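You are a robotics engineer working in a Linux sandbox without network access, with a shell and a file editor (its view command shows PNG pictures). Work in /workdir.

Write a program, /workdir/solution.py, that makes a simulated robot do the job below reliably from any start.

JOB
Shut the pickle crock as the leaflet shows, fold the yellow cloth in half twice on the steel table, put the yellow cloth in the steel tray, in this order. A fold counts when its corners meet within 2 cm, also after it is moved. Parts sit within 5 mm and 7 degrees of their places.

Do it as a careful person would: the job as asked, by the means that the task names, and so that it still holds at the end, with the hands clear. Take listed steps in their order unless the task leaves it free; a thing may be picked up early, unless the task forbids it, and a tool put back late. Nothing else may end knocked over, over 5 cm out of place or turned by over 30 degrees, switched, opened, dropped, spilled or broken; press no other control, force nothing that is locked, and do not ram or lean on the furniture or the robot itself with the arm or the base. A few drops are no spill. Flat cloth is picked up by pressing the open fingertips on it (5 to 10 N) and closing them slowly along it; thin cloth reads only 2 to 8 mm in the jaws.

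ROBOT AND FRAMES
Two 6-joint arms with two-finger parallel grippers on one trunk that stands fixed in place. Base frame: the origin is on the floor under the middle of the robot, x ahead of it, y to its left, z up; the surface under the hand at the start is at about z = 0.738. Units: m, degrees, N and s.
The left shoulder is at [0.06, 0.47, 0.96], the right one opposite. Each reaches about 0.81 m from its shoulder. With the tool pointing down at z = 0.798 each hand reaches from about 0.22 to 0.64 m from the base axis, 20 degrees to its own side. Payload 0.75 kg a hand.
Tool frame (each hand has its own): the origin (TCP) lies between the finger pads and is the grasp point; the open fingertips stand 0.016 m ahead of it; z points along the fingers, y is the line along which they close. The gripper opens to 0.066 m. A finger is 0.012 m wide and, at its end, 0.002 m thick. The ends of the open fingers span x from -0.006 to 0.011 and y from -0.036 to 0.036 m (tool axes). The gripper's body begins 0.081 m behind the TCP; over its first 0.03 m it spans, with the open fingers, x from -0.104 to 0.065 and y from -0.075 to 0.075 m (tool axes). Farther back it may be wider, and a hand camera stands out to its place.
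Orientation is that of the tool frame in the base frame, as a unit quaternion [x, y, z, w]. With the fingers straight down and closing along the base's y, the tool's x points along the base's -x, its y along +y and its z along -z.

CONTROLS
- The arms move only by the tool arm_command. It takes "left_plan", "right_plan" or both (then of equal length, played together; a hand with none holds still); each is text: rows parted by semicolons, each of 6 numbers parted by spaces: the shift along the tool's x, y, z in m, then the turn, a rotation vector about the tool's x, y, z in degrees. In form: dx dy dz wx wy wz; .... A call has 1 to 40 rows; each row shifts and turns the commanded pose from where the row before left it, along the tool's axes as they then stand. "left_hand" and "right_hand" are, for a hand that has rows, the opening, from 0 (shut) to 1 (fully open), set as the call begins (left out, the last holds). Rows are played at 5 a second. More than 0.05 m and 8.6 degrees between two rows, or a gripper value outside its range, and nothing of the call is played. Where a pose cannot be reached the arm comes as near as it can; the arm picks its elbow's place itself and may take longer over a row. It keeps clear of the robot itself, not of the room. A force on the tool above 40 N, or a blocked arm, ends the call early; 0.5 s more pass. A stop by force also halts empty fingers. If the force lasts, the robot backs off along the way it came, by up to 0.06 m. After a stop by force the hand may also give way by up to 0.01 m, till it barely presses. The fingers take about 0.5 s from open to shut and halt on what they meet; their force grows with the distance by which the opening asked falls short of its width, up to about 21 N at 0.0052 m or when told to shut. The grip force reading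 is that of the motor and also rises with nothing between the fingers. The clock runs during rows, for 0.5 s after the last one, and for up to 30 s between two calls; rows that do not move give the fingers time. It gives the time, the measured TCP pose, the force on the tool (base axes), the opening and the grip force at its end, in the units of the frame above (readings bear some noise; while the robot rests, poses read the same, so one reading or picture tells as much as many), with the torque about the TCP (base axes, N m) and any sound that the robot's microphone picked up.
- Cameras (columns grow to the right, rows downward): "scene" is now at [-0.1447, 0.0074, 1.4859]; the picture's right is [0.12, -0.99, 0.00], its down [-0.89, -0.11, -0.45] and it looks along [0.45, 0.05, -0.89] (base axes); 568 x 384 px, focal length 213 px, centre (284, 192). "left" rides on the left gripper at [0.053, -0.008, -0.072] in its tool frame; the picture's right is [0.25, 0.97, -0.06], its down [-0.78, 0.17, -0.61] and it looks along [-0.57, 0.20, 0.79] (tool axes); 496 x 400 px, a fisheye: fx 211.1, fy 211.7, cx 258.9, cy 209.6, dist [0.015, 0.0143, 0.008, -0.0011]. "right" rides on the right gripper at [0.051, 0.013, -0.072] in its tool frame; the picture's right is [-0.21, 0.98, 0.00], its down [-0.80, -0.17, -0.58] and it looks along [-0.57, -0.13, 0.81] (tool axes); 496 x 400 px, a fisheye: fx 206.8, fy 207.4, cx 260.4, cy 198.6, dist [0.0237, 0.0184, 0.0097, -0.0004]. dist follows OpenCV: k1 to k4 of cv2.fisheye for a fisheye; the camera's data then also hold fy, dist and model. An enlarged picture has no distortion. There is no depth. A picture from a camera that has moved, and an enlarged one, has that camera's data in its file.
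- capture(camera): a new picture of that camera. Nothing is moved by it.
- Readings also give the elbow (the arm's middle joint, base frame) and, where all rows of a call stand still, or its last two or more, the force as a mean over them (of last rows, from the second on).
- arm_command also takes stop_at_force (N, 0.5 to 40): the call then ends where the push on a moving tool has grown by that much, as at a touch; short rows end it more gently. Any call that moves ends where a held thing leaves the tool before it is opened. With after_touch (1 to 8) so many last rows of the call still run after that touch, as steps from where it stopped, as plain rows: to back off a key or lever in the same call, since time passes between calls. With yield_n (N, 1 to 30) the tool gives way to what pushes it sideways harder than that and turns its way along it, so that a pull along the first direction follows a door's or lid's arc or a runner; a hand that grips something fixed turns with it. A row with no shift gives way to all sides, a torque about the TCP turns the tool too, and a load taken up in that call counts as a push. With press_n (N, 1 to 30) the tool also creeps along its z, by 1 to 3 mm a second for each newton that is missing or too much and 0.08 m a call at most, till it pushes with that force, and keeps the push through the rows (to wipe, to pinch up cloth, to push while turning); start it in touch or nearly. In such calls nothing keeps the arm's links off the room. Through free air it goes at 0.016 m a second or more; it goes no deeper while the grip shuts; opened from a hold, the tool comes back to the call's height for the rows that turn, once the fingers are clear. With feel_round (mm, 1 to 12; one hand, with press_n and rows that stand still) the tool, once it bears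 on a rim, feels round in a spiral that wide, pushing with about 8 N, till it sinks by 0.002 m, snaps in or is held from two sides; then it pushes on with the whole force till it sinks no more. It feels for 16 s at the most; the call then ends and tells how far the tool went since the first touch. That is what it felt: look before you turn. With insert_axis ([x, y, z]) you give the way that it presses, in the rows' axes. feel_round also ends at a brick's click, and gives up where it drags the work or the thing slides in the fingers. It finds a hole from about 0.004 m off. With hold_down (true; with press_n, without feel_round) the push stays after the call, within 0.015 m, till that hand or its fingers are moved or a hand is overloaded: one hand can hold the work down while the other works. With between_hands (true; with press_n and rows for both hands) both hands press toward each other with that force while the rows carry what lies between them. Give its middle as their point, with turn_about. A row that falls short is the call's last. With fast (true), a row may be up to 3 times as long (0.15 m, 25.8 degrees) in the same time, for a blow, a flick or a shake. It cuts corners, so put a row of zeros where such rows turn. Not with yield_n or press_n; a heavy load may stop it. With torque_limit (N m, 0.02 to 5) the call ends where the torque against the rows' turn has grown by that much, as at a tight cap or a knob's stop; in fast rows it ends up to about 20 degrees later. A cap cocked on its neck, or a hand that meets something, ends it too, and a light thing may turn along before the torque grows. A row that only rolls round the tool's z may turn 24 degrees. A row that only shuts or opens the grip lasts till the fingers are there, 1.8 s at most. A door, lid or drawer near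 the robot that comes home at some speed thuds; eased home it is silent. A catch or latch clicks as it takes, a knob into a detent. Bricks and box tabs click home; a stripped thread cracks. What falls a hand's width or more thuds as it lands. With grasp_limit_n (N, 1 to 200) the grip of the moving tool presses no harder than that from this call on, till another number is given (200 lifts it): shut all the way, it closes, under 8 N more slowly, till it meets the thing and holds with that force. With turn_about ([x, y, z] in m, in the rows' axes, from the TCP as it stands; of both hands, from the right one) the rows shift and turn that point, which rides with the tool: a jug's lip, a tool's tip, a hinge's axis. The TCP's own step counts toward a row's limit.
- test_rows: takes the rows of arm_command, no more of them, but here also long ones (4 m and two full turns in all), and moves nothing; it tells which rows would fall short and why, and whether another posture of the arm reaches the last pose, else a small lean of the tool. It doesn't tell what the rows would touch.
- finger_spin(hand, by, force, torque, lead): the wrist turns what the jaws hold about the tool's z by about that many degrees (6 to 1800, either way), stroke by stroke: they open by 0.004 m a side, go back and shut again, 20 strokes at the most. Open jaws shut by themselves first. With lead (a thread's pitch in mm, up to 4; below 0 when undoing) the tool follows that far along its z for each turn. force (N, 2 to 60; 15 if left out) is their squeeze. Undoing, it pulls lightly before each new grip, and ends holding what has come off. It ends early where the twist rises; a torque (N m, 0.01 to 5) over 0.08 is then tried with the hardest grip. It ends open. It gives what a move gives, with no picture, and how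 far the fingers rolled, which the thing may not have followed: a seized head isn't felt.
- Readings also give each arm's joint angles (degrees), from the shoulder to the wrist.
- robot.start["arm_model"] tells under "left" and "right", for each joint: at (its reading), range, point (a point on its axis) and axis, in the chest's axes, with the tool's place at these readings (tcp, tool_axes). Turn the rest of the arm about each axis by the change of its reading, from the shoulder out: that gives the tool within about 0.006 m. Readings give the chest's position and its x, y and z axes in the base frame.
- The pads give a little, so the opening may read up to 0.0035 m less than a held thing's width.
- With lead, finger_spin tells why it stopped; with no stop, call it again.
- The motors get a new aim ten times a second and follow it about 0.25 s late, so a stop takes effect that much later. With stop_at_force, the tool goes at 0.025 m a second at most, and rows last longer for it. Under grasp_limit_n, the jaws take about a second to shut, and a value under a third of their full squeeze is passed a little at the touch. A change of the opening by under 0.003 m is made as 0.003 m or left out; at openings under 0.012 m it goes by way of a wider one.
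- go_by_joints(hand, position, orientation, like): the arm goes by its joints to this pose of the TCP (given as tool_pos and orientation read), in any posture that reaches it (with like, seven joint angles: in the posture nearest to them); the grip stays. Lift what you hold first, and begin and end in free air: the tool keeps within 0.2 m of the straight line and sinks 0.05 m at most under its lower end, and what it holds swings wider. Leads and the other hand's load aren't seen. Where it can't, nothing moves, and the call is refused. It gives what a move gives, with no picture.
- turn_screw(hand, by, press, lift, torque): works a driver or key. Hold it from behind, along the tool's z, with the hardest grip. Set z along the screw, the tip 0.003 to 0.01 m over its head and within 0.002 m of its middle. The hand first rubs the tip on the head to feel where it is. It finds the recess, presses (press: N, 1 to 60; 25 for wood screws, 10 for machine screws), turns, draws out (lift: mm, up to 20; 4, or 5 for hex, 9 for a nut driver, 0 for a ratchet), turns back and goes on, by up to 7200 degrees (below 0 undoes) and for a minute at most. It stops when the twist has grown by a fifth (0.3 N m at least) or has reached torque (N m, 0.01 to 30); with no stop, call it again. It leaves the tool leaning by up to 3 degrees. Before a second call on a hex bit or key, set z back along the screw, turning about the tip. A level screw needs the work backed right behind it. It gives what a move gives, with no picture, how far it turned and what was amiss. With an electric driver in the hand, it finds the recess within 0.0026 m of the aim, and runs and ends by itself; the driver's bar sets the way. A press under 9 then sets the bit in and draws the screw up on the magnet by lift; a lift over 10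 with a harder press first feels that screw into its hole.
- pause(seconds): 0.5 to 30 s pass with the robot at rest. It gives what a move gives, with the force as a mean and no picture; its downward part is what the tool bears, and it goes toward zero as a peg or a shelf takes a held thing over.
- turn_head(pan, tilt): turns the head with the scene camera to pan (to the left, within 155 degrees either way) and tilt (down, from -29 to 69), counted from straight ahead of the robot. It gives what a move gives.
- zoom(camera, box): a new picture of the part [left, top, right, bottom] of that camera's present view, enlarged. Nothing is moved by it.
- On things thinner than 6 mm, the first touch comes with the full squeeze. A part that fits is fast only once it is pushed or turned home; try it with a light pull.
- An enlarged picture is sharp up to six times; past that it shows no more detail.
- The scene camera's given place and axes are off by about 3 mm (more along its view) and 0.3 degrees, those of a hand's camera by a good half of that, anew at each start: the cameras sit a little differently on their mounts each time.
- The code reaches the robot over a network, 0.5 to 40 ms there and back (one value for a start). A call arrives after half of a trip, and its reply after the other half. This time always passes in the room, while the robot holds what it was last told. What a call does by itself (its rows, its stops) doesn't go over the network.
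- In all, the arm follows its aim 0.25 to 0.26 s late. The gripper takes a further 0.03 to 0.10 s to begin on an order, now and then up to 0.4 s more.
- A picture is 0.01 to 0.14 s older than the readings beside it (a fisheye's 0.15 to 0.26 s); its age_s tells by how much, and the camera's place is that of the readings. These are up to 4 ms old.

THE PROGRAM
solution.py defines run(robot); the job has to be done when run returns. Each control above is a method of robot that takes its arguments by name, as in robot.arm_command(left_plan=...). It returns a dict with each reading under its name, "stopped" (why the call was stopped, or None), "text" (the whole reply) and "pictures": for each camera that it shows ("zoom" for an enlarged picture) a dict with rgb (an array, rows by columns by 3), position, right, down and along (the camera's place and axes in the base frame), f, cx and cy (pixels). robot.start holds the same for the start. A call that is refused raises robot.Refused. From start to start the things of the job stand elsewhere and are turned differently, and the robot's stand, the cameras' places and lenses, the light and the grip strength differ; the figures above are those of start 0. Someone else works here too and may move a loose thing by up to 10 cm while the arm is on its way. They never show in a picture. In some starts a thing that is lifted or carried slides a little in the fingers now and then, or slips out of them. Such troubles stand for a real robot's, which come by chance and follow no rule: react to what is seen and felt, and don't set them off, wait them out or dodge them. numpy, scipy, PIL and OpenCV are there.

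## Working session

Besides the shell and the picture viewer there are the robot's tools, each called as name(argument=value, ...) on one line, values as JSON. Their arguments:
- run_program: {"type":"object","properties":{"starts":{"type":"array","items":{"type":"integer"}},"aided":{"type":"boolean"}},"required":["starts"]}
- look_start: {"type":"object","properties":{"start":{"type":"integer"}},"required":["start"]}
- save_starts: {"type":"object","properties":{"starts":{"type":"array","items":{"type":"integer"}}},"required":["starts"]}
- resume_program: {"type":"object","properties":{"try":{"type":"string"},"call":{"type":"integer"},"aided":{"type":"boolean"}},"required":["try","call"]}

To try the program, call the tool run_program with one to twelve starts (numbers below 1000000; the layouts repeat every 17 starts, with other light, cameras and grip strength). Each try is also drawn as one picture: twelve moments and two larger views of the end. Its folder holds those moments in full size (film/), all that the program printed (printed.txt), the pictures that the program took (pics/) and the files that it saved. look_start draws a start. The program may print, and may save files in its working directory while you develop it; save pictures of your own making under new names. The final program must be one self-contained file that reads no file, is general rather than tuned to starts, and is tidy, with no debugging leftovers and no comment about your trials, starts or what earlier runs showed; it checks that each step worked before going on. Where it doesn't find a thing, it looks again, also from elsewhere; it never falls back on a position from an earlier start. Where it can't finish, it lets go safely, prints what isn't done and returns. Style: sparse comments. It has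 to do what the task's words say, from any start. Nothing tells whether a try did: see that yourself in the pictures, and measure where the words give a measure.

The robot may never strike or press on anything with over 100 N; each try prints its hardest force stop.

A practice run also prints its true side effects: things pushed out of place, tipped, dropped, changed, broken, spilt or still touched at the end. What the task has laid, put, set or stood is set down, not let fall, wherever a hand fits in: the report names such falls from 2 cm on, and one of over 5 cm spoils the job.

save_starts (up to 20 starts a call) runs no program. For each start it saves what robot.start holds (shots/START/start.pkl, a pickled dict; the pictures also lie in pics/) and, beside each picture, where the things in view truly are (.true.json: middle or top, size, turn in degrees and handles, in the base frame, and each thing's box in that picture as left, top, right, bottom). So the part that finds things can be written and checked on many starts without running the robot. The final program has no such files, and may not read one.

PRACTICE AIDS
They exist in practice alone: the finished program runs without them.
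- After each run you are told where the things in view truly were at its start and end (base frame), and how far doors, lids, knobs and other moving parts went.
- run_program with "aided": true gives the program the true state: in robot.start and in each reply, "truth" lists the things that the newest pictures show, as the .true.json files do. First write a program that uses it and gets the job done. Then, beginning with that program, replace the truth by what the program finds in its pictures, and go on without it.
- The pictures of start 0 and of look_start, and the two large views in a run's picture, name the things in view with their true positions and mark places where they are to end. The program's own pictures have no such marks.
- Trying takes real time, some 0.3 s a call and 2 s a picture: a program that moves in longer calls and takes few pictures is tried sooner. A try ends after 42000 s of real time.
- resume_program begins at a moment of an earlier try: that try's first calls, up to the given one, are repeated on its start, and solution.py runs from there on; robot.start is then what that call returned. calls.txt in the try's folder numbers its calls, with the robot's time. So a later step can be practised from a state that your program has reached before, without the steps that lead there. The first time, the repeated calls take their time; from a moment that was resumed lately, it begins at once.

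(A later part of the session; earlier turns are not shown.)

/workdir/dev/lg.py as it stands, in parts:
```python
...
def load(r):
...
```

```bash
cd /workdir/dev; cat m_vision.py m_scene.py
```

```text
# ---------------------------------------------------------------- pictures

LEAST_STEP = {"light": 0.04, "line": 0.03, "warm": 0.07, "yellow": 0.1, "stone": 0.15}


class View:
    """A picture, its camera, and the maps in which edges are sought."""

    def __init__(self, picture, distance=0.25):
        self.rgb = picture["rgb"]
        self.given = (np.array(picture["position"], float),
                      Rot.from_matrix(np.transpose([picture[k] for k in ("right", "down", "along")])))
        self.pos, self.axes = self.given[0], self.given[1].as_matrix()
        self.focal = np.array([picture["f"], picture.get("fy", picture["f"])])
        self.centre = np.array([picture["cx"], picture["cy"]]) - 0.5
        self.fisheye = picture.get("dist") if picture.get("model") == "fisheye" else None
        self.size = np.array(self.rgb.shape[1::-1])
        self.scale = picture["f"] / distance
        soft = cv2.GaussianBlur(self.rgb.astype(np.float32), (0, 0), 0.8)
        red, green, blue = np.moveaxis(soft, 2, 0)
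        self.dark = (soft.max(2) < 0.27 * np.percentile(soft.max(2), 90)).astype(np.float32)
        self.light = np.log(soft.mean(2) + 15)
        self.warm = 2 * (red - blue) / (red + blue + 30)
        self.yellow = 2 * (np.minimum(red, green) - blue) / (green + blue + 30)
        self.ruddy = (red - green) / np.maximum(red - blue, 10)

    @cached_property
    def stone(self):
        """About 1 where the picture is speckled, 0 on plain faces, steps and thin lines."""
        def disc(width):
            return cv2.getStructuringElement(cv2.MORPH_ELLIPSE, (2 * round(width * self.scale / 2) + 3,) * 2)

        grain = disc(0.0035)
        speckle = cv2.morphologyEx(self.light, cv2.MORPH_CLOSE, grain) - cv2.morphologyEx(self.light, cv2.MORPH_OPEN, grain)
        speckle = cv2.morphologyEx(cv2.morphologyEx(speckle, cv2.MORPH_CLOSE, grain), cv2.MORPH_OPEN, disc(0.007))
        return cv2.GaussianBlur(np.clip(speckle / 0.25 - 0.4, 0, 1), (0, 0), 1.0)

    def correct(self, about, twist):
        turn = Rot.from_rotvec(twist[3:])
        self.pos, self.axes = about + twist[:3] + turn.apply(self.given[0] - about), (turn * self.given[1]).as_matrix()

    def lens(self, angle):
        return angle * (1 + sum(k * angle ** (2 * i + 2) for i, k in enumerate(self.fisheye)))

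    def pixel(self, points):
        q = (np.asarray(points) - self.pos) @ self.axes
        if self.fisheye is None:
            return q[..., :2] / np.maximum(q[..., 2:], 1e-4) * self.focal + self.centre
        angle = np.arctan2(length(q[..., :2]), q[..., 2])[..., None]
        return unit(q[..., :2]) * self.lens(np.minimum(angle, 1.6)) * self.focal + self.centre

    def ray(self, pixels):
        m = (np.asarray(pixels, float) - self.centre) / self.focal
        return unit(np.concatenate([m, np.ones_like(m[..., :1])], -1)) @ self.axes.T

    def point(self, pixels, z):
        d = self.ray(pixels)
        return self.pos + d * (z - self.pos[2]) / np.minimum(d[..., 2:], -1e-3)

    def shows(self, pixels, margin=3):
        return np.all((pixels > margin) & (pixels < self.size - 1 - margin), axis=-1)


class Eyes:
    """Takes pictures of places given in the base frame."""

    def __init__(self, robot, body):
        self.robot = robot
        self.scene = View(robot.start["pictures"]["scene"])
        self.riding = {}
        for arm in body.arms:
            view = self.riding[arm] = View(robot.start["pictures"][arm.name])
            view.pos, view.axes = arm.rot.inv().apply(view.pos - arm.pos), arm.rot.inv().as_matrix() @ view.axes

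    def capture(self, camera):
        return View(self.robot.capture(camera=camera)["pictures"][camera])

    def turn_head(self, pan, tilt):
        self.robot.turn_head(pan=pan, tilt=tilt)
        self.robot.pause(seconds=0.5)
        self.scene = self.capture("scene")

    def zoom(self, point, half_width, arm=None):
        """An enlarged picture from the scene camera, or from that arm's."""
        camera = self.riding[arm] if arm else self.scene
        point = arm.rot.inv().apply(point - arm.pos) if arm else point
        distance = length(point - camera.pos) if arm else (point - camera.pos) @ camera.axes[:, 2]
        half = np.minimum(camera.focal * half_width / distance * [1, 1 if arm else 0.676], camera.size / 2)
        middle = np.clip(camera.pixel(point), half, camera.size - half)
        reply = self.robot.zoom(camera=arm.name if arm else "scene", box=[int(v) for v in (*middle - half, *middle + half)])
        view = View(reply["pictures"]["zoom"], distance)
        if arm:
            view.correct(arm.reading[0], arm.error_basis(*arm.reading) @ arm.errors)
        return view


def sample(image, pixels):
    return ndi.map_coordinates(image, [pixels[..., 1], pixels[..., 0]], order=1, mode="nearest")


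def polygon_edge(corners, count=30):
    """Points and tangents along a polygon that runs counter-clockwise."""
    sides = np.roll(corners, -1, 0) - corners
    share = np.linspace(0.06, 0.94, count)[None, :, None]
    return (corners[:, None] + share * sides[:, None]).reshape(-1, 3), np.repeat(unit(sides), count, 0)


def round_edge(view, foot, axis, profile, hole=False, count=60):
    """The outline of a turned shape, or of a bore, given as circles of (radius, height)."""
    angle = np.linspace(0, 2 * np.pi, count, endpoint=False)[:, None]
    first = unit(np.cross([0, 1, 0], axis))
    out = np.cos(angle) * first + np.sin(angle) * np.cross(axis, first)
    (radii, heights), eye, sign = np.transpose(profile), view.pos - foot, -1 if hole else 1
    best = (sign * (radii - (out @ eye)[:, None]) / (eye @ axis - heights)).argmax(1)
    return foot + radii[best, None] * out + heights[best, None] * axis, sign * np.cross(axis, out)


def edge_normals(view, points, tangents):
    at = view.pixel(points)
    along = unit(view.pixel(points + 1e-4 * tangents) - at)
    return at, along[..., ::-1] * [-1, 1]


def find_edges(view, points, tangents, kind, reach):
    """For each model point the strongest fall of a map across the edge: pixels, normals, validity."""
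    at, normal = edge_normals(view, points, tangents)
    steps = np.arange(-reach - 1, reach + 2.0)
    line = at[:, None] + steps[None, :, None] * normal[:, None]
    profile = sample(getattr(view, "light" if kind == "line" else kind), line)
    fall = profile[:, :-2] - profile[:, 2:]
    fall = abs(fall) if kind == "line" else fall
    best = fall.argmax(1)
    good = (best > 0) & (best < 2 * reach)
    best = np.clip(best, 1, 2 * reach - 1)
    a, b, c = (fall[np.arange(len(best)), best + k] for k in (-1, 0, 1))
    hit = at + (best - reach + np.clip(0.5 * (a - c) / (a - 2 * b + c - 1e-9), -1, 1))[:, None] * normal
    good &= (b > LEAST_STEP[kind]) & view.shows(hit) & (sample(view.dark, hit + 4 * normal) < 0.5)
    return hit, normal, good


def edge_misses(view, points, found):
    hit, normal, good = found
    return ((view.pixel(points) - hit) * normal).sum(1)[good]


def robust(miss, scale):
    return np.sign(miss) * np.sqrt(np.log1p((miss / scale) ** 2))


def fit_edges(views, model, guess, spread, reaches=(10, 6, 3, 3), start=None):
    """Fits model(x, view) -> [(points, tangents, map)]; returns x and the share of points that agree."""
    guess, spread = np.array(guess, float), np.array(spread, float)
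    x = guess if start is None else start
    for reach in reaches:
        found = [[find_edges(v, *edge, reach) for edge in model(x, v)] for v in views]

        def misses(x):
            return np.concatenate([edge_misses(v, edge[0], f) for v, fs in zip(views, found)
                                   for edge, f in zip(model(x, v), fs)])

        scaled = least_squares(lambda s: np.r_[robust(misses(guess + s * spread), reach / 4), s],
                               (x - guess) / spread, max_nfev=10).x
        x = guess + scaled * spread
    return x, np.sum(abs(misses(x)) < reach / 2) / sum(len(f[2]) for fs in found for f in fs)


def find_rectangle(view, centre, span, size, signed, avoid):
    """The best place and yaw for a level rectangle's outline near `centre`."""
    cell, best = 0.003, (-np.inf, None, None)
    half = np.round(np.array(size[:2]) / cell / 2).astype(int)
    light = ndi.grey_closing(view.light, 9) if signed else view.light
    for yaw in np.radians(np.arange(-45, 45.1, 1.5)):
        points = grid(centre, yaw, *span, cell)
        pixels = view.pixel(points)
        top = sample(light, pixels)
        plain = view.shows(pixels) & (sample(avoid, pixels) < 0.5)
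        score = 0
        for axis in (0, 1):
            slope = np.gradient(top, axis=axis) * plain
            for side in (-1, 1):
                edge = np.clip(-side * slope, -0.03, 0.03) if signed else np.minimum(abs(slope), 0.08)
                edge = ndi.uniform_filter1d(edge, int(1.8 * half[1 - axis]), 1 - axis, mode="constant")
                edge = ndi.shift(edge, -side * half[axis] * np.eye(2)[axis], order=0)
                score = score + np.sqrt(np.maximum(ndi.maximum_filter1d(edge, 3, axis) + 0.3 * edge, 0))
        at = np.unravel_index(score.argmax(), score.shape)
        if score[at] > best[0]:
            best = (score[at], points[at], yaw)
    return best[1:]


# ---------------------------------------------------------------- the table

BOARD = (0.33, 0.21, 0.008)
TRAY = (0.275, 0.21, 0.022)
WORK_AREA = np.array([0.5, 0.0, 0.74])
HEAD_POSES = ((0, 52), (10, 47), (-10, 58))
CALIBRATION_POSES = (((0.35, 0.19, 1.02), -0.6, 0.0), ((0.34, 0.14, 0.93), -0.7, 0.0), ((0.47, 0.17, 0.92), -1.0, 0.4),
                     ((0.53, 0.21, 0.94), -1.6, 0.0), ((0.34, 0.33, 0.95), -0.5, 0.0))


class Bench:
    """The robot at the table. Places are in the frame of the scene camera, to which both hands are calibrated."""

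    def __init__(self, robot):
        self.body = Body(robot)
        self.eyes = Eyes(robot, self.body)

    def park(self, arms=None):
        """Takes the hands up and out of the scene camera's view."""
        self.body.move({arm: [(at_height(arm.pos - 0.03 * unit(level(arm.pos - arm.shoulder)), max(arm.pos[2], 0.92)), arm.rot),
                              (np.array([0.32, 0.58 * arm.side, 1.03]), DOWN)] for arm in arms or self.body.arms},
                       speed=0.22, rest=1)

    def survey(self):
        for pan, tilt in HEAD_POSES:
            try:
                self.park()
                self.eyes.turn_head(pan, tilt)
                wide = self.eyes.zoom(WORK_AREA, 0.68)
                self.learn_colours(wide)
                self.find_board(wide)
                self.calibrate([(*polygon_edge(box_corners(self.board, self.board_yaw, BOARD)), "light"),
                                self.cloth_edge(self.eyes.zoom(self.cloth_rim(wide).mean(0), 0.3))])
                return
            except Setback as setback:
                trouble = setback
        raise trouble

    def learn_colours(self, wide):
        pixels = wide.pixel(grid(WORK_AREA, 0, 0.25, 0.5, 0.01))
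        self.bare_warm, self.bare_yellow = (np.percentile(sample(image, pixels), 33) for image in (wide.warm, wide.yellow))

    def coloured(self, view):
        return ndi.maximum_filter((view.warm > self.bare_warm + 0.3).astype(np.float32), 5)

    def find_board(self, wide):
        """The work board's size in the picture gives the table's height."""
        centre, yaw = find_rectangle(wide, WORK_AREA + BOARD[2] * UP, (0.45, 0.7), BOARD, True, self.coloured(wide))
        x, share = fit_edges([self.eyes.zoom(centre - [0.015, 0, 0], 0.29)],
                             lambda x, view: [(*polygon_edge(box_corners(x[:3], x[3], BOARD)), "light")],
                             [*centre, yaw], [0.02, 0.02, 0.01, 0.1])
        self.board, self.board_yaw, self.table = x[:3], x[3], x[2] - BOARD[2]
        self.near_edge = self.board[0] + self.board[1] * np.tan(self.board_yaw) - BOARD[0] / 2 - 0.037
        if share < 0.4 or abs(self.table - WORK_AREA[2]) > 0.025:
            raise Setback("the work board is not in sight")

    def find_tray(self):
        rim = self.table + TRAY[2]
        wide = self.eyes.zoom(WORK_AREA, 0.68)
        centre, yaw = find_rectangle(wide, np.array([0.5, -np.sign(self.board[1]) * 0.3, rim]), (0.4, 0.4), TRAY, False,
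                                     self.coloured(wide))
        x, share = fit_edges([self.eyes.zoom(centre, 0.23)],
                             lambda x, view: [(*polygon_edge(box_corners(at_height(x, rim), x[2], TRAY)), "line")],
                             [*centre[:2], yaw], [0.03, 0.03, 0.1], (6, 4, 4))
        if share < 0.3:
            raise Setback("the steel tray is not in sight")
        return at_height(x, self.table), x[2]

    def cloth_mask(self, view):
        alike = (view.yellow > self.bare_yellow + 0.27) & (view.ruddy < 0.47) & (view.dark < 0.5)
        labels, count = ndi.label(ndi.binary_opening(alike, iterations=2))
        if not count:
            raise Setback("no yellow cloth is in sight")
        core = labels == 1 + np.bincount(labels.ravel(), (0.47 - view.ruddy).ravel())[1:].argmax()
        return ndi.binary_fill_holes(ndi.binary_dilation(core, iterations=3, mask=alike))

    def cloth_rim(self, view, height=0.002):
        contours = cv2.findContours(self.cloth_mask(view).astype(np.uint8), cv2.RETR_EXTERNAL, cv2.CHAIN_APPROX_NONE)[0]
        return view.point(max(contours, key=len)[:, 0], self.table + height)

    def cloth_edge(self, view):
        points = ndi.gaussian_filter1d(self.cloth_rim(view), 1.5, axis=0, mode="wrap")
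        tangents = unit(np.roll(points, -3, 0) - np.roll(points, 3, 0))
        hit, _, good = find_edges(view, points, tangents, "yellow", 3)
        return view.point(hit, points[0, 2])[good][::10], tangents[good][::10], "yellow"

    def calibrate(self, edges):
        """Finds each arm's errors from how its camera sees edges that the scene camera has placed."""
        arms, views = self.body.arms, []
        for pos, yaw, lean in CALIBRATION_POSES:
            self.body.move({arm: [(np.multiply(pos, [1, arm.side, 1]), attitude(yaw * arm.side, lean))] for arm in arms},
                           speed=0.22, rest=2, opening=FULL_OPENING)
            for arm in arms:
                view = self.eyes.capture(arm.name)
                view.arm, view.tool, view.basis = arm, arm.reading[0], arm.error_basis(*arm.reading)
                views.append(view)

        # The unknowns: fourteen for each arm, three for the scene camera's shift.
        mixing = {arm: np.zeros((17, 31)) for arm in arms}
        for k, arm in enumerate(arms):
            mixing[arm][:14, 14 * k:14 * k + 14] = arm.likely_errors()
            mixing[arm][14:, 28:] = 0.007 * np.eye(3)

        def model(x, view):
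            view.correct(view.tool, view.basis @ mixing[view.arm] @ x)
            return edges

        def contrast(view, twist):
            view.correct(view.tool, twist)
            total = 0
            for points, tangents, kind in edges:
                at, normal = edge_normals(view, points, tangents)
                fall = sample(getattr(view, kind), at - 5 * normal) - sample(getattr(view, kind), at + 5 * normal)
                total += np.clip(fall, 0, 0.3)[(sample(view.dark, at + 5 * normal) < 0.5) & view.shows(at)].sum()
            return total

        x = np.zeros(31)
        twists = [np.r_[0, 0, 0, turn] for turn in product(np.radians(np.arange(-6, 6.1, 1.5)), repeat=3)]
        for first, second in zip(views[:2], views[2:4]):
            twist = max(twists, key=lambda t: contrast(first, t) + contrast(second, t))
            x[:28] += np.linalg.pinv(first.basis @ mixing[first.arm][:, :28]) @ twist
        for count, reaches in ((4, (12, 8, 5)), (len(views), (12, 8, 5, 3))):
            x, share = fit_edges(views[:count], model, np.zeros(31), np.ones(31), reaches, start=x)
        dbg('calib', round(share, 2), x[28:] * 7, round(length(x), 1))
        if share < 0.25:
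            raise Setback("the cameras do not agree on the table")
        for arm in arms:
            arm.errors = mixing[arm] @ x
            arm.pos, arm.rot = arm.corrected(*arm.reading)
```

```bash
cd /workdir/dev; cat m_cloth.py; cat x.py; cat t24.py; cat mk dd
```

```text
# ---------------------------------------------------------------- the cloth

ONE_LAYER, TWO_LAYERS = (0.0012, 0.0105), (0.0025, 0.0065)
FULL_LEAN = np.radians(29)


def by_tips(tip, rot):
    """The pose that puts the fingertips at `tip`."""
    return tip - rot.apply([0.007, 0, TIP]), rot


def tips_of(arm):
    return arm.pos + arm.rot.apply([0.007, 0, TIP])


def least_lean(arm, tips, yaw):
    for lean in np.linspace(0, FULL_LEAN + 0.05, 11):
        if all(arm.reaches(*by_tips(tip, attitude(yaw, lean)), 0.02) for tip in tips):
            break
    return attitude(yaw, lean)


class Outline:
    """The cloth from above. Its corners run near right, far right, far left, near left."""

    def __init__(self, corners, share=1.0):
        self.corners, self.share, self.centre = corners, share, corners.mean(0)
        along, across = [-0.5, 0.5, 0.5, -0.5] @ corners, [-0.5, -0.5, 0.5, 0.5] @ corners
        self.size = np.array([length(along), length(across)])
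        self.yaw = heading(along + np.cross(across, UP))
        self.ahead, self.aside = direction(self.yaw), direction(self.yaw + np.pi / 2)

    def side(self, arm):
        return self.corners[[3, 2] if arm.side > 0 else [0, 1]]


class Cloth:
    def __init__(self, bench):
        self.bench, self.body, self.eyes = bench, bench.body, bench.eyes

    def trace(self, view, corners, reaches=(10, 6, 3)):
        def shifted(x):
            return corners + np.c_[x.reshape(4, 2), np.zeros(4)]

        x, share = fit_edges([view], lambda x, _: [(*polygon_edge(shifted(x)), "yellow")], np.zeros(8), [0.01] * 8, reaches)
        return Outline(shifted(x), share)

    def look(self, height=0.002, depth=None):
        """With `depth`, the near end is reckoned from the far one, as the robot may hide it."""
        self.bench.park()
        view = self.eyes.zoom(self.bench.cloth_rim(self.eyes.zoom(WORK_AREA, 0.68)).mean(0), 0.32)
        rim = self.bench.cloth_rim(view, height)
        yaw = wrap(np.radians(cv2.minAreaRect(rim[:, :2].astype(np.float32))[2]), np.pi / 2)
        axes = Rot.from_euler("z", yaw).as_matrix()
        low, high = np.percentile(rim @ axes, [3, 97], axis=0)
        if depth:
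            low[0] = min(low[0], high[0] - depth)
        outline = self.trace(view, box_corners(axes @ (low + high) / 2, yaw, high - low))
        if depth:
            far = outline.corners[[1, 1, 2, 2]]
            outline = Outline(far + depth * unit(outline.corners - far), outline.share)
        outline.rim = rim
        dbg('look', outline.centre[:2] * 1000, outline.size * 1000, round(np.degrees(outline.yaw), 1), round(outline.share, 2))
        return outline

    def press(self, goals, opening, force):
        """Sets the fingertips down level, as both must bear on the cloth."""
        self.body.move({arm: [(pos + 0.05 * UP, rot)] for arm, (pos, rot) in goals.items()}, opening=opening)
        self.body.settle({arm: (pos + 0.016 * UP, rot) for arm, (pos, rot) in goals.items()}, 0.0025, 3)
        free = {arm: min(arm.push, 3) for arm in goals}
        for _ in range(10):
            rows = {}
            for arm, (pos, rot) in goals.items():
                push, gap, tilt = arm.push - free[arm], arm.pos[2] - pos[2], (rot * arm.rot.inv()).as_rotvec()
                if push > 5 and gap > 0.012 or length(tilt) > 0.05:
                    raise Setback("something is in the hand's way")
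                step = max(gap, 0.004) * UP if push < 1 else (force - push) / 1100 * (UP + 0.7 * direction(arm.bearing(pos)))
                if push < force - 1 or length(tilt[:2]) > 0.005:
                    rows[arm] = [(arm.aim[0] - step * k, Rot.from_rotvec(tilt * k) * arm.aim[1]) for k in (0.3, 0.7, 1, 1, 1)]
            if not rows:
                return
            self.body.send(rows)

    def pinch(self, goals, opening, force):
        self.press(goals, opening, force)
        self.body.grip(goals, 0, 10, 7.5)
        self.body.grip(goals, 0, 2)
        dbg('pinch', *[f'{arm.name} {arm.width * 1000:.1f}' for arm in goals])

    def come_over(self, goals):
        """Brings the hands in high, each from its own side."""
        self.body.move({arm: [(at_height(pos + [-0.04, 0.08 * arm.side, 0], self.bench.table + 0.2), rot),
                              (pos + [0, 0.02 * arm.side, 0.1], rot)] for arm, (pos, rot) in goals.items()}, speed=0.22)

    def let_go(self, arms, opening):
        self.body.grip(arms, opening, 4)
        self.body.move({arm: [(arm.pos + 0.03 * UP, arm.rot), (arm.pos + [0, 0.015 * arm.side, 0.07], arm.rot)] for arm in arms},
                       speed=0.08)

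    def lopsided(self, outline, intake):
        """By how much the pinched cloth's far half is longer than its near half, at either hand."""
        seen = self.trace(self.eyes.zoom(outline.centre, 0.32), outline.corners + np.outer([1, -1, -1, 1], outline.ahead) * intake / 2,
                          (16, 8, 4))
        return np.array([(seen.side(arm).sum(0) - 2 * tips_of(arm)) @ seen.ahead for arm in self.body.arms]), seen

    def hang_and_lay(self, goals, half, turn, sideways=0.0, slack=0.08, rise=0.0):
        """Lifts the fold line until both halves hang, then draws them out along the table."""
        middle = np.mean([pos for pos, _ in goals.values()], 0)
        start = max(self.bench.near_edge + 0.005, 0.245) - middle[0]

        def poses(pos, rot, stations):
            return [(middle + spin.apply(pos - middle) + [ahead, share * sideways, height], spin * rot)
                    for share, ahead, height in stations for spin in [Rot.from_euler("z", share * turn)]]

        def follow(*stations, **options):
            self.body.move({arm: poses(*goal, stations) for arm, goal in goals.items()}, **options)

        run = half + slack
        while run > half + 0.03 and not all(arm.reaches(*poses(*goal, [(1, start + run, 0.02)])[0]) for arm, goal in goals.items()):
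            run -= 0.005
        follow((0, rise * half, half), (0, rise * half + min(start, 0) / 4, half + 0.05), (1, start, half + 0.05), speed=0.1, rest=4)
        spy('hang', run - half)
        follow((1, start, half + 0.012), (1, start + 0.5 * run, half - 0.018), speed=0.08)
        follow((1, start + run - 0.025, 0.028), (1, start + run, 0.01), speed=0.08, rest=2)

    def fold_first(self, flat):
        opening = 0.042
        for _ in range(4):
            tips = {arm: flat.side(arm).mean(0) - 0.05 * arm.side * flat.aside + 0.001 * flat.ahead for arm in self.body.arms}
            goals = {arm: by_tips(tip, least_lean(arm, [tip, tip + 0.1 * UP], flat.yaw - arm.side * np.pi / 2))
                     for arm, tip in tips.items()}
            self.come_over(goals)
            self.pinch(goals, opening, 11)
            uneven, seen = self.lopsided(flat, opening)
            spy('pinched', uneven * 1000, seen.size * 1000, round(seen.share, 2))
            if all(ONE_LAYER[0] < arm.width < ONE_LAYER[1] for arm in goals) and max(abs(uneven)) < 0.011:
                self.hang_and_lay(goals, seen.size[0] / 2, -flat.yaw)
                self.let_go(goals, 0.03)
                return
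            self.let_go(goals, opening)
            flat = self.look()
        raise Setback("the cloth could not be pinched evenly")

    def slide(self, outline, centre, turn, spread):
        """Moves the cloth with a fingertip of each hand, set down at `spread` either side of its middle."""
        def pose(arm, share):
            spin = Rot.from_euler("z", share * turn)
            tip = outline.centre + share * (centre - outline.centre) + spin.apply(arm.side * spread * (1 + 0.02 * share))
            lean = Rot.from_rotvec(0.42 * direction(arm.bearing(tip) - np.pi / 2))
            return by_tips(tip, lean * spin * attitude(-0.5 * arm.side - turn / 2))

        goals = {arm: pose(arm, 0) for arm in self.body.arms}
        self.come_over(goals)
        self.press(goals, 0.004, 7)
        shares = np.linspace(0, 1, 13)[1:]
        self.body.drag({arm: [pose(arm, share) for share in shares] for arm in goals})
        dbg('slid', [arm.push for arm in goals])
        self.let_go(goals, 0.004)

    def fold_second(self, strip, opening=0.056, force=14, bias=0.005, again=0):
        middles = {arm: strip.side(arm).mean(0) for arm in self.body.arms}
        aside = unit(middles[self.body.left] - middles[self.body.right])
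        yaw = heading(aside) - np.pi / 2
        tips = {arm: strip.centre + 0.058 * arm.side * aside - bias * strip.ahead for arm in self.body.arms}
        goals = {arm: by_tips(tip, attitude(yaw - arm.side * np.pi / 2, FULL_LEAN)) for arm, tip in tips.items()}
        self.come_over(goals)
        self.pinch(goals, opening, force)
        if again:
            self.body.move({arm: [(pos + 0.012 * UP, rot)] for arm, (pos, rot) in goals.items()}, rest=2)
            self.body.grip(goals, again)
            self.pinch(goals, again, force)
        for arm in goals: self.eyes.zoom(tips_of(arm), 0.05, arm)
        uneven, seen = self.lopsided(strip, opening + again / 2)
        spy('pinched', uneven * 1000, seen.size * 1000, round(seen.share, 2), round(np.degrees(yaw), 1))
        self.hang_and_lay(goals, seen.size[0] / 2, -yaw, -0.5 * strip.centre[1])
        self.let_go(goals, 0.035)

    def spread_out(self, flat, end):
        """Hangs the cloth up by its near (-1) or far (1) edge, so that it falls open, and lays it down again."""
        tips = {arm: flat.side(arm)[max(end, 0)] - 0.03 * end * flat.ahead - 0.025 * arm.side * flat.aside for arm in self.body.arms}
        goals = {arm: by_tips(tip, attitude(flat.yaw - arm.side * np.pi / 2, FULL_LEAN)) for arm, tip in tips.items()}
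        self.come_over(goals)
        self.pinch(goals, 0.04, 11)
        if all(arm.width > ONE_LAYER[0] for arm in goals):
            self.hang_and_lay(goals, flat.size[0] - 0.045, -flat.yaw, slack=0.06, rise=-0.4 * end)
        self.let_go(goals, 0.04)

    def drag_into(self, packet, tray, yaw, opening=0.056, force=12, roll=0.08, lift=0.045):
        arm = self.body.right
        tip = at_height(packet.side(arm).mean(0) + (opening / 2 - 0.008) * packet.aside, self.bench.table + 0.004)
        rot = least_lean(arm, [tip, tip + 0.1 * UP], packet.yaw)
        goals = {arm: by_tips(tip, Rot.from_rotvec(roll * packet.ahead) * rot)}
        self.come_over(goals)
        self.pinch(goals, opening, force)
        self.eyes.zoom(tips_of(arm), 0.06, arm)
        spy('grasp')
        aside = direction(yaw + np.pi / 2)
        end = tray - (packet.size[1] / 2 - opening / 2 - 0.005) * aside
        self.body.move({arm: [by_tips(tip - 0.03 * packet.aside + lift * UP, rot), by_tips(tray + 0.11 * aside + lift * UP, attitude(yaw)),
                              by_tips(tray + 0.04 * aside + lift * UP, attitude(yaw))]}, speed=0.06)
        spy('rim')
        self.body.move({arm: [by_tips(end + 0.015 * UP, attitude(yaw))]}, speed=0.06, rest=2)
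        self.let_go(goals, 0.04)

import traceback
class X:
    def __init__(s,robot):
        _G['x']=s;s.sid=_sid(robot);s.var=s.sid//17;s.r=_Rec(robot);s.B=Bench(s.r);s.b=s.B.body;s.B.survey();s.z=s.B.table;s.c=Cloth(s.B)
        s.off=s.B.board-s.r.T['crock work board']['centre']-[0,0,.004]
    def corners(s): return np.array(s.r.T['yellow cloth']['own_corners'])+s.off
    def look(s):
        s.B.eyes.zoom(np.array(s.r.T['yellow cloth']['centre'])+[0,0,.02],.3);return s.corners()
    def miss(s,tag,pairs):
        C=s.corners();dbg(tag,*[((C[i]-C[j])[:2]*1000).round().astype(int) for i,j in pairs],(C[:,2]*1000-s.z*1000).astype(int),s.r.T['yellow cloth']['lies_open'])
def spy(tag,*a):
    x=_G['x'];T=np.mean([tips_of(a) for a in x.b.arms],0)
    if tag=='pinched':
        C=x.corners();u=np.cross(unit(x.b.left.pos-x.b.right.pos),UP);dbg(tag,*a,'true',((C-T)@u*1000).round().astype(int))
    else:
        x.B.eyes.capture('right');C=x.look();dbg(tag,*np.round(a,3),'dx',((C-T)[:,0]*1000).round().astype(int),'z',((C[:,2]-x.z)*1000).round().astype(int),'w',np.array([a.width*1000 for a in x.b.arms]))
def run(robot):
    try: main(X(robot))
    except Exception as e: dbg(" < ".join(f"{f.name}:{f.lineno}" for f in traceback.extract_tb(e.__traceback__)[::-1]),repr(e)[:150])
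def I(v): return (np.array(v)*1000).round().astype(int)
def fold2(x,bias,op=.045,F=14,half=.062):
    c,B,b=x.c,x.B,x.b;flat=c.look()
    c.fold_first(flat);strip=c.look(.004);x.miss('FOLD1',[(3,0),(2,1)])
    c.slide(strip,np.array([np.clip(B.near_edge+.185,.41,.455),np.clip(.5*flat.centre[1],-.02,.03),strip.centre[2]]),-np.pi/2-.08-strip.yaw,.095*strip.aside-.04*strip.ahead)
    strip=c.look(.004,.394)
    goals={arm:by_tips(strip.centre+half*arm.side*strip.aside-bias*strip.ahead,attitude(strip.yaw-arm.side*np.pi/2,FULL_LEAN)) for arm in b.arms}
    c.come_over(goals);c.pinch(goals,op,F)
    s=max(B.near_edge+.005,.245);h=.175;Y=np.clip(.3*flat.centre[1],-.02,.01)
    def go(*st,speed=.08,rest=0): b.move({arm:[by_tips(np.array([s+q[0],Y+half*arm.side,x.z+q[1]]),attitude(-arm.side*np.pi/2,FULL_LEAN)) for q in st] for arm in b.arms},speed=speed,rest=rest)
    R=.53-s;go((strip.centre[0]-s,h),(.1,h+.06),(0,h+.06),speed=.1,rest=6);spy('hang')
    go((0,h+.03),(.1,h-.015),(R-.04,.025),(R,.012),rest=2)
    c.let_go(goals,.035);c.look(.008);x.miss('FOLD2',[(1,0),(2,0),(3,0)])
def main(x):
    c,B,b=x.c,x.B,x.b;fold2(x,.016);arm=b.right;F={0:3,9:6,10:4,13:2,14:3,15:9}[x.sid]
    C=x.look()
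    for yaw,lean in((-np.pi/2,.45),(-.7,.3)):
        b.move({b.left:[by_tips(at_height(C.mean(0),x.z+.15),attitude(yaw,lean)),by_tips(at_height(C.mean(0)+.03*direction(yaw),x.z+.05),attitude(yaw,lean))]},rest=3,opening=.066);B.eyes.zoom(C.mean(0),.05,b.left)
    B.park()
    def tube(C,du,dv):
        a=(C[0,1]-C[1,1])/.19;return at_height(C[1]+du*direction(a)-(.148-dv)*direction(a+np.pi/2),x.z+.006)
    def log(tag,C,T):
        D=x.look();dbg(tag,'tip',I((tips_of(arm)-T)[:2]),*I((D-C)[[1,2,3,0],:2]));return D,tips_of(arm)
    for du,dv,moves in((.02,.012,((-1,0),(0,-1),(0,1),(1,0))),(.1,.012,((-1,0),(1,0))),(.07,.075,((-1,0),(1,0)))):
        C=x.look();tip=tube(C,du,dv);rot=attitude(.6,.2);goals={arm:by_tips(tip,rot)};c.come_over(goals);c.press(goals,.004,F);T=tips_of(arm);dbg('at',du,dv,'push',arm.push)
        for m in moves:
            b.shift({arm:np.r_[m,0]*.022},.03,2);C,T=log(f' drag{m}',C,T)
        c.let_go(goals,.004)
    C=x.look();tip=tube(C,.025,.018);rot=attitude(0,.1);goals={arm:by_tips(tip,rot)};c.pinch(goals,.03,7);C,T=log('pinch',C,tips_of(arm))
    b.shift({arm:.03*UP},.03,2);C,T=log(' lift',C,T)
    for m in((-1,0),(0,-1),(0,1),(1,0)):
        b.shift({arm:np.r_[m,0]*.02},.03,2);C,T=log(f' move{m}',C,T)
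    c.let_go(goals,.03);log(' free',C,T);c.look(.008)
cd /workdir/dev; cat m_motion.py m_vision.py m_scene.py m_cloth.py rec.py ids.py x.py $@ > ../solution.py; python -m py_compile ../solution.py
r=$(printf %03d $1); shift; for s in "$@"; do echo "== $s"; cat /workdir/runs/${r}_*start$s/dbg.txt | sed 's/np.float64//g' | grep -v "${EX:-calib}"; done
```

```bash
cd /workdir/dev; cat rec.py ids.py | cut -c1-400; cat env.py lg.py show.py last.py lay.py; cat t18.py t22.py; ls ../runs | tail -8; df -h /workdir | tail -1
```

```text
np.set_printoptions(precision=1,suppress=True,linewidth=220)
class _Rec:
    def __init__(s, robot):
        s._r = robot; s.start = robot.start; s.Refused = robot.Refused; s.n = 0; s.T = {}; _G['r'] = s
        s.f = open('log.pkl', 'wb'); s._dump('start', {}, robot.start)
    def _dump(s, name, kw, r):
        import pickle
        q = dict(r); q['pictures'] = {c: {k: v for k, v in p.items() if k != 'rgb'} for c, p in r.get('pictures', {}).items()}
        pickle.dump((s.n, name, kw, q), s.f); s.f.flush(); s.last = r
        for t in r.get('truth') or []: s.T[t['name']] = t
    def __getattr__(s, name):
        def call(**kw):
            r = getattr(s._r, name)(**kw)
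            s.n += 1; s._dump(name, kw, r)
            if r.get('stopped') or 'out of reach' in r.get('text', ''): dbg('STOP', r.get('stopped') or [l for l in r['text'].split('\n') if 'reach' in l])
            return r
        return call
_G = {}
_DBG = open('dbg.txt', 'w')
def dbg(*a):
    print(_G['r'].n, *a, file=_DBG, flush=True)

_IDS={(212.6, 211.1): 0, (218.8, 213.1): 1, (237.4, 204.5): 2, (285.2, 228.5): 3, (249.6, 200.6): 4, (219.1, 212.1): 5, (224.1, 206.2): 6, (217.5, 202.3): 7, (244.3, 221.4): 8, (272.9, 214.4): 9, (219.2, 219.7): 10, (247.1, 206.8): 11, (278.4, 215.3): 12, (256.5, 208.7): 13, (217.7, 211.1): 14, (244.4, 220.4): 15, (248.3, 233.8): 16, (264.7, 213.2): 17, (227.0, 223.7): 18, (229.2, 205.6): 19, (252
def _sid(robot):
    p=robot.start["pictures"]; return _IDS.get((p["scene"]["f"],p["left"]["f"]),0)
import sys,os,time
from lg import *; from mont import mont; from survey import things
np.set_printoptions(precision=1,suppress=True,linewidth=200)
for _f in os.environ.get('MODS','m_motion m_vision m_scene').split():
    if os.path.exists(f'/workdir/dev/{_f}.py'): exec(compile(open(f'/workdir/dev/{_f}.py').read(),f'/workdir/dev/{_f}.py','exec'))
S10=[1,2,6,9,10,12,13,14,16,17,21,22]
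def show(V,sets,scale=1):
    im=cv2.resize(V.rgb,None,fx=scale,fy=scale)
    for U,col in sets:
        for u in np.reshape(U,(-1,2)):
            if np.all(abs(u)<5000): cv2.circle(im,tuple((((u+.5)*scale-.5)*16).astype(int)),12,col,-1,cv2.LINE_AA,4)
    return im
def gray(a,lo,hi): return np.repeat((np.clip((a-lo)/(hi-lo),0,1)*255).astype(np.uint8)[...,None],3,2)
def dbg(*a): print(*a)
class Replay:
    """answers calls from a log, in order"""
    Refused=KeyError
    def __init__(s,r):
        s.L=load(r);s.n=0;s.start=dict(s.L[0][2]);s.start['pictures']={c:dict(p,rgb=np.array(Image.open(rundir(r)+f'/pics/000_{c}.png').convert('RGB'))) for c,p in s.start['pictures'].items()}
    def __getattr__(s,name):
        def call(**kw):
            s.n+=1;nm,k,q=s.L[s.n];assert nm==name,(s.n,nm,name)
            return dict(q,pictures={c:pic(s.L,s.n) for c in q['pictures']})
        return call

if os.path.exists('/workdir/v/a.png'): os.remove('/workdir/v/a.png')
import pickle,glob,json,numpy as np
from PIL import Image
def rundir(r):
    r=str(r)
    if '_' in r: a,b=r.split('_'); return sorted(glob.glob(f'/workdir/runs/{int(a):03d}_*{b}'),key=len)[0]
    return sorted(glob.glob(f'/workdir/runs/{int(r):03d}_*'))[0]
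def load(r):
    L={};f=open(rundir(r)+'/log.pkl','rb')
    files=sorted(glob.glob(rundir(r)+'/pics/*.png'),key=lambda p:int(p.split('/')[-1].split('_')[0]))
    files=[p for p in files if not p.split('/')[-1].startswith('000')]
    while 1:
        try: n,name,kw,q=pickle.load(f)
        except EOFError: return L
        if n>0 and name!='note':
            for c,p in q['pictures'].items():
                p['file']=files.pop(0) if files else None
        L[n]=(name,kw,q)
def pic(L,n):
    p=dict(next(iter(L[n][2]['pictures'].values())))
    p['rgb']=np.array(Image.open(p['file']).convert('RGB'));return p
import sys
from lg import *; from mont import mont
# show.py cols scale run:n,n,n run:n..  (n may be a-b)
F=[]
for a in sys.argv[3:]:
    r,ns=a.split(':');L=load(r)
    for n in ns.split(','):
        lo,hi=(n.split('-')*2)[:2]
        F+=[next(iter(L[k][2]['pictures'].values()))['file'] for k in range(int(lo),int(hi)+1) if k in L and L[k][2]['pictures']]
mont(F,'/workdir/v/a.png',int(sys.argv[1]),float(sys.argv[2]))
import sys
from lg import *; from mont import mont
# last.py cols height run starts(comma) indices(comma, negative from the end)
F=[]
for s in sys.argv[4].split(','):
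    P=sorted(glob.glob(rundir(sys.argv[3]+'_start'+s)+'/pics/*.png'),key=lambda p:int(p.split('/')[-1].split('_')[0]))
    F+=[P[int(i)] for i in sys.argv[5].split(',')]
H=int(sys.argv[2]);c=int(sys.argv[1]);I=[Image.open(f).convert('RGB') for f in F];I=[i.resize((i.width*H//i.height,H),Image.LANCZOS) for i in I]
rows=[I[k:k+c] for k in range(0,len(I),c)];W=Image.new('RGB',(max(sum(i.width+2 for i in r) for r in rows),(H+2)*len(rows)))
for y,r in enumerate(rows):
    x=0
    for i in r: W.paste(i,(x,y*(H+2)));x+=i.width+2
W.save('/workdir/v/a.png')
from survey import things
import numpy as np
for s in range(17):
    T=things(s)
    c=T['yellow cloth'][0]
    f=lambda n:' '.join('(%d,%d)'%tuple(1000*np.array(x.get('centre',x.get('top'))[:2])) for x in T.get(n,[]))
    print(s,str((np.array(c['own_corners'])[:,:2]*1000).astype(int).tolist()).replace(' ',''),'T',f('cloth tray'),int(T['cloth tray'][0]['yaw']),'C',f('pickle crock'),'B',f('crock work board'),int(T['crock work board'][0]['yaw']),'D',f('wooden disc'),'R',f('stone ring'),'L',f('crock lid'))
def main(x):
    c=x.c;flat=c.look();tray=x.B.find_tray()
    f2,dr={0:((.05,18,.005),(.056,12,.08)),3:((.05,18,.005),(.064,15,.06)),4:((.036,16,.005,.03),(.045,12,.1)),9:((.036,16,.005,.03),(.056,12,.04)),
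           13:((.036,16,.005,.036),(.056,18,.08)),5:((.05,24,.005),(.056,12,.12)),7:((.056,24,.005),(.045,18,.08)),1:((.05,18,.005),(.056,12,.08)),2:((.04,16,.005,.026),(.056,12,.08))}[x.sid]
    for k in range(2):
        gaps=[length(flat.rim-q).min() for q in flat.corners]
        if max(gaps)>.02: c.spread_out(flat,1 if np.argmax(gaps) in (0,3) else -1);flat=c.look();x.miss('SPREAD',[])
    assert flat.size[0]>.285
    c.fold_first(flat);strip=c.look(.004);x.miss('FOLD1',[(3,0),(2,1)])
    c.slide(strip,np.array([np.clip(x.B.near_edge+.185,.395,.455),np.clip(.5*flat.centre[1],-.02,.03),strip.centre[2]]),-np.pi/2-.05-strip.yaw,.095*strip.aside-.04*strip.ahead)
    strip=c.look(.004,flat.size[1]);x.miss('TURNED',[(3,0),(2,1)])
    c.fold_second(strip,*f2);p=c.look(.008);x.miss(f'FOLD2 {f2}',[(1,0),(2,0),(3,0)])
    c.drag_into(p,*tray,*dr);c.look(.012);x.miss(f'TRAY {dr}',[(1,0),(2,0),(3,0)])
def I(v): return (np.array(v)*1000).round().astype(int)
def stretch(x):
    c,b=x.c,x.b;C=x.look();far,near=(C[0]+C[3])/2,(C[1]+C[2])/2;u=unit(level(far-near));v=np.cross(UP,u)
    mid=at_height((far+near)/2-.07*v,x.z+.003);gain=(.397-length(far-near))/2+.008
    def pose(arm,s):
        tip=mid+arm.side*(s*u+.012*v)
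        return by_tips(tip,Rot.from_rotvec(.45*direction(arm.bearing(tip)-np.pi/2))*attitude(-.4+.5*arm.side))
    goals={arm:pose(arm,.08) for arm in b.arms}
    b.move({arm:[(arm.pos+[0,.08*arm.side,.05],arm.rot)] for arm in b.arms})
    c.come_over(goals);c.press(goals,.004,8);b.drag({arm:[pose(arm,.08+gain)] for arm in goals},.04);c.let_go(goals,.004)
    b.move({arm:[(arm.pos+[0,.1*arm.side,.05],arm.rot)] for arm in b.arms})
def main(x):
    c,B,b=x.c,x.B,x.b;flat=c.look()
    c.fold_first(flat);strip=c.look(.004);x.miss('FOLD1',[(3,0),(2,1)])
    c.slide(strip,np.array([.435,np.clip(.5*flat.centre[1],-.03,.03),strip.centre[2]]),-np.pi/2-.05-strip.yaw,.095*strip.aside-.04*strip.ahead)
    c.look(.004,.397)
    op,F,sq={0:(.042,14,200),9:(.062,14,200),10:(.045,14,200),13:(.042,14,7.5),14:(.065,14,200),15:(.062,14,7.5)}[x.sid]
    for k in range(7):
        C=x.look();u=unit(level(C[0]+C[3]-C[1]-C[2]));v=np.cross(UP,u);mid=at_height(C.mean(0)-.073*v-.01*u,x.z+.004)
        pre=(I([(C[0]-C[1])@u,(C[3]-C[2])@u]),I(np.r_[(C[3]-C[0])[:2],(C[2]-C[1])[:2]]),round(np.degrees(heading(u))))
        goals={arm:by_tips(mid+.058*arm.side*v,attitude(heading(u)-arm.side*np.pi/2,FULL_LEAN)) for arm in b.arms}
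        c.come_over(goals);c.press(goals,op,F);e=I([(tips_of(a)-mid)@u for a in b.arms])
        b.grip(goals,0,10,7.5);b.grip(goals,0,2,sq);w=[a.width for a in b.arms]
        for arm in goals: B.eyes.zoom(tips_of(arm),.04,arm)
        try: b.move({arm:[(p+.045*UP,r)] for arm,(p,r) in goals.items()},speed=.06,rest=5)
        except Setback: dbg('slip')
        for arm in goals: B.eyes.capture(arm.name)
        D=x.look();T=np.mean([tips_of(a) for a in b.arms],0)
        dbg('P',*pre,'e',e,'w',np.array(w+[a.width for a in b.arms])*1000,'d',I([(D[0]+D[1]-2*T)@u,(D[3]+D[2]-2*T)@u]),'in',I((D[3]-D[2]-D[0]+D[1])@u),'sk',I([(D[0]-D[1])@v,(D[3]-D[2])@v]))
        b.move({arm:[(p+.004*UP,r)] for arm,(p,r) in goals.items()},speed=.06);c.let_go(goals,.04);stretch(x)
    c.look(.004,.397)
031_start14
031_start16
031_start9
032_start0
032_start10
032_start13
032_start15
032_start9
/dev/vda        252G  3.5G   78G   5% /
```

```bash
cd /workdir/dev; EX='calib\|drag\|move\|lift\|free\| at ' ./dd 32 0 9 10 13 15 | grep 'FOLD\|==\|hang\|pinch '; python - <<'E'
from lg import *
for s in (0,9,10):
    L=load(f'32_start{s}');print(s,[n for n,(nm,kw,q) in L.items() if nm=='zoom' and kw['camera']=='left'])
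E
```

```text
== 0
37 pinch left 2.2 right 2.2
41 hang 0.08 dx [-7 -9  7 -4] z [44 45 45 44] w [2.2 2.2]
48 FOLD1 [9 5] [6 2] [2 8 1 1] 0.51
77 pinch left 3.8 right 2.4
80 hang dx [ 20 -23 -17  18] z [36 70 63 29] w [3.5 1.9]
86 FOLD2 [14 27] [14 24] [-12  -2] [1 8 1 3] 0.27
148 pinch right 0.0
149 pinch tip [0 0] [-12 -14] [ -7 -10] [ -6 -10] [-6 -9]
== 9
38 pinch left 6.6 right 4.6
42 hang 0.08 dx [-3 -3  9 -2] z [37 49 48 38] w [1.8 2.1]
49 FOLD1 [9 3] [5 0] [2 7 1 1] 0.51
76 pinch left 7.0 right 8.8
79 hang dx [  4 -20 -12   3] z [35 66 60 28] w [3.8 2.1]
85 FOLD2 [16  1] [15 -1] [-15 -12] [ 2 11  4  5] 0.27
151 pinch right 0.0
152 pinch tip [0 0] [-3 -6] [-2 -5] [-1 -6] [-2 -5]
== 10
37 pinch left 4.0 right 2.6
41 hang 0.08 dx [ -1 -22  -2   1] z [45 52 51 46] w [2.5 2.3]
48 FOLD1 [4 3] [4 1] [2 8 1 1] 0.51
75 pinch left 6.4 right 3.5
78 hang dx [  7 -20  -7   5] z [32 64 61 27] w [4.2 3.4]
84 FOLD2 [16 -6] [19 -7] [-11  -3] [ 1 13  6  3] 0.27
151 pinch right 6.4
152 pinch tip [0 0] [-5 -7] [-2 -3] [-1 -2] [-1 -3]
== 13
37 pinch left 3.1 right 2.3
41 hang 0.08 dx [-1 -8  1  1] z [39 45 44 40] w [2.4 2.3]
48 FOLD1 [4 4] [2 1] [2 7 1 1] 0.52
77 pinch left 4.3 right 3.8
80 hang dx [ 8 -5  2  9] z [32 61 58 25] w [4.2 3.7]
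86 FOLD2 [18 -5] [19 -6] [-11  -6] [ 1 11  5  2] 0.27
147 pinch right 8.4
148 pinch tip [0 0] [-3 -6] [0 0] [ 0 -1] [0 0]
== 15
36 pinch left 2.2 right 2.2
40 hang 0.08 dx [ 5 -3  9  7] z [43 48 47 44] w [2.2 2.2]
47 FOLD1 [4 3] [2 1] [2 7 1 1] 0.52
75 pinch left 3.7 right 7.7
78 hang dx [  1 -20  -2   1] z [33 67 60 26] w [3.7 2.9]
84 FOLD2 [20  0] [18 -4] [-13  -7] [ 1 12  5  3] 0.27
156 pinch right 2.4
157 pinch tip [0 0] [-11 -15] [0 0] [1 0] [0 0]
0 [89, 91]
9 [88, 90]
10 [87, 89]
```

```bash
cd /workdir/dev; python show.py 3 0.8 32_start0:86,89,91 32_start9:85,88,90 32_start10:84,87,89
```

```text
(no output)
```

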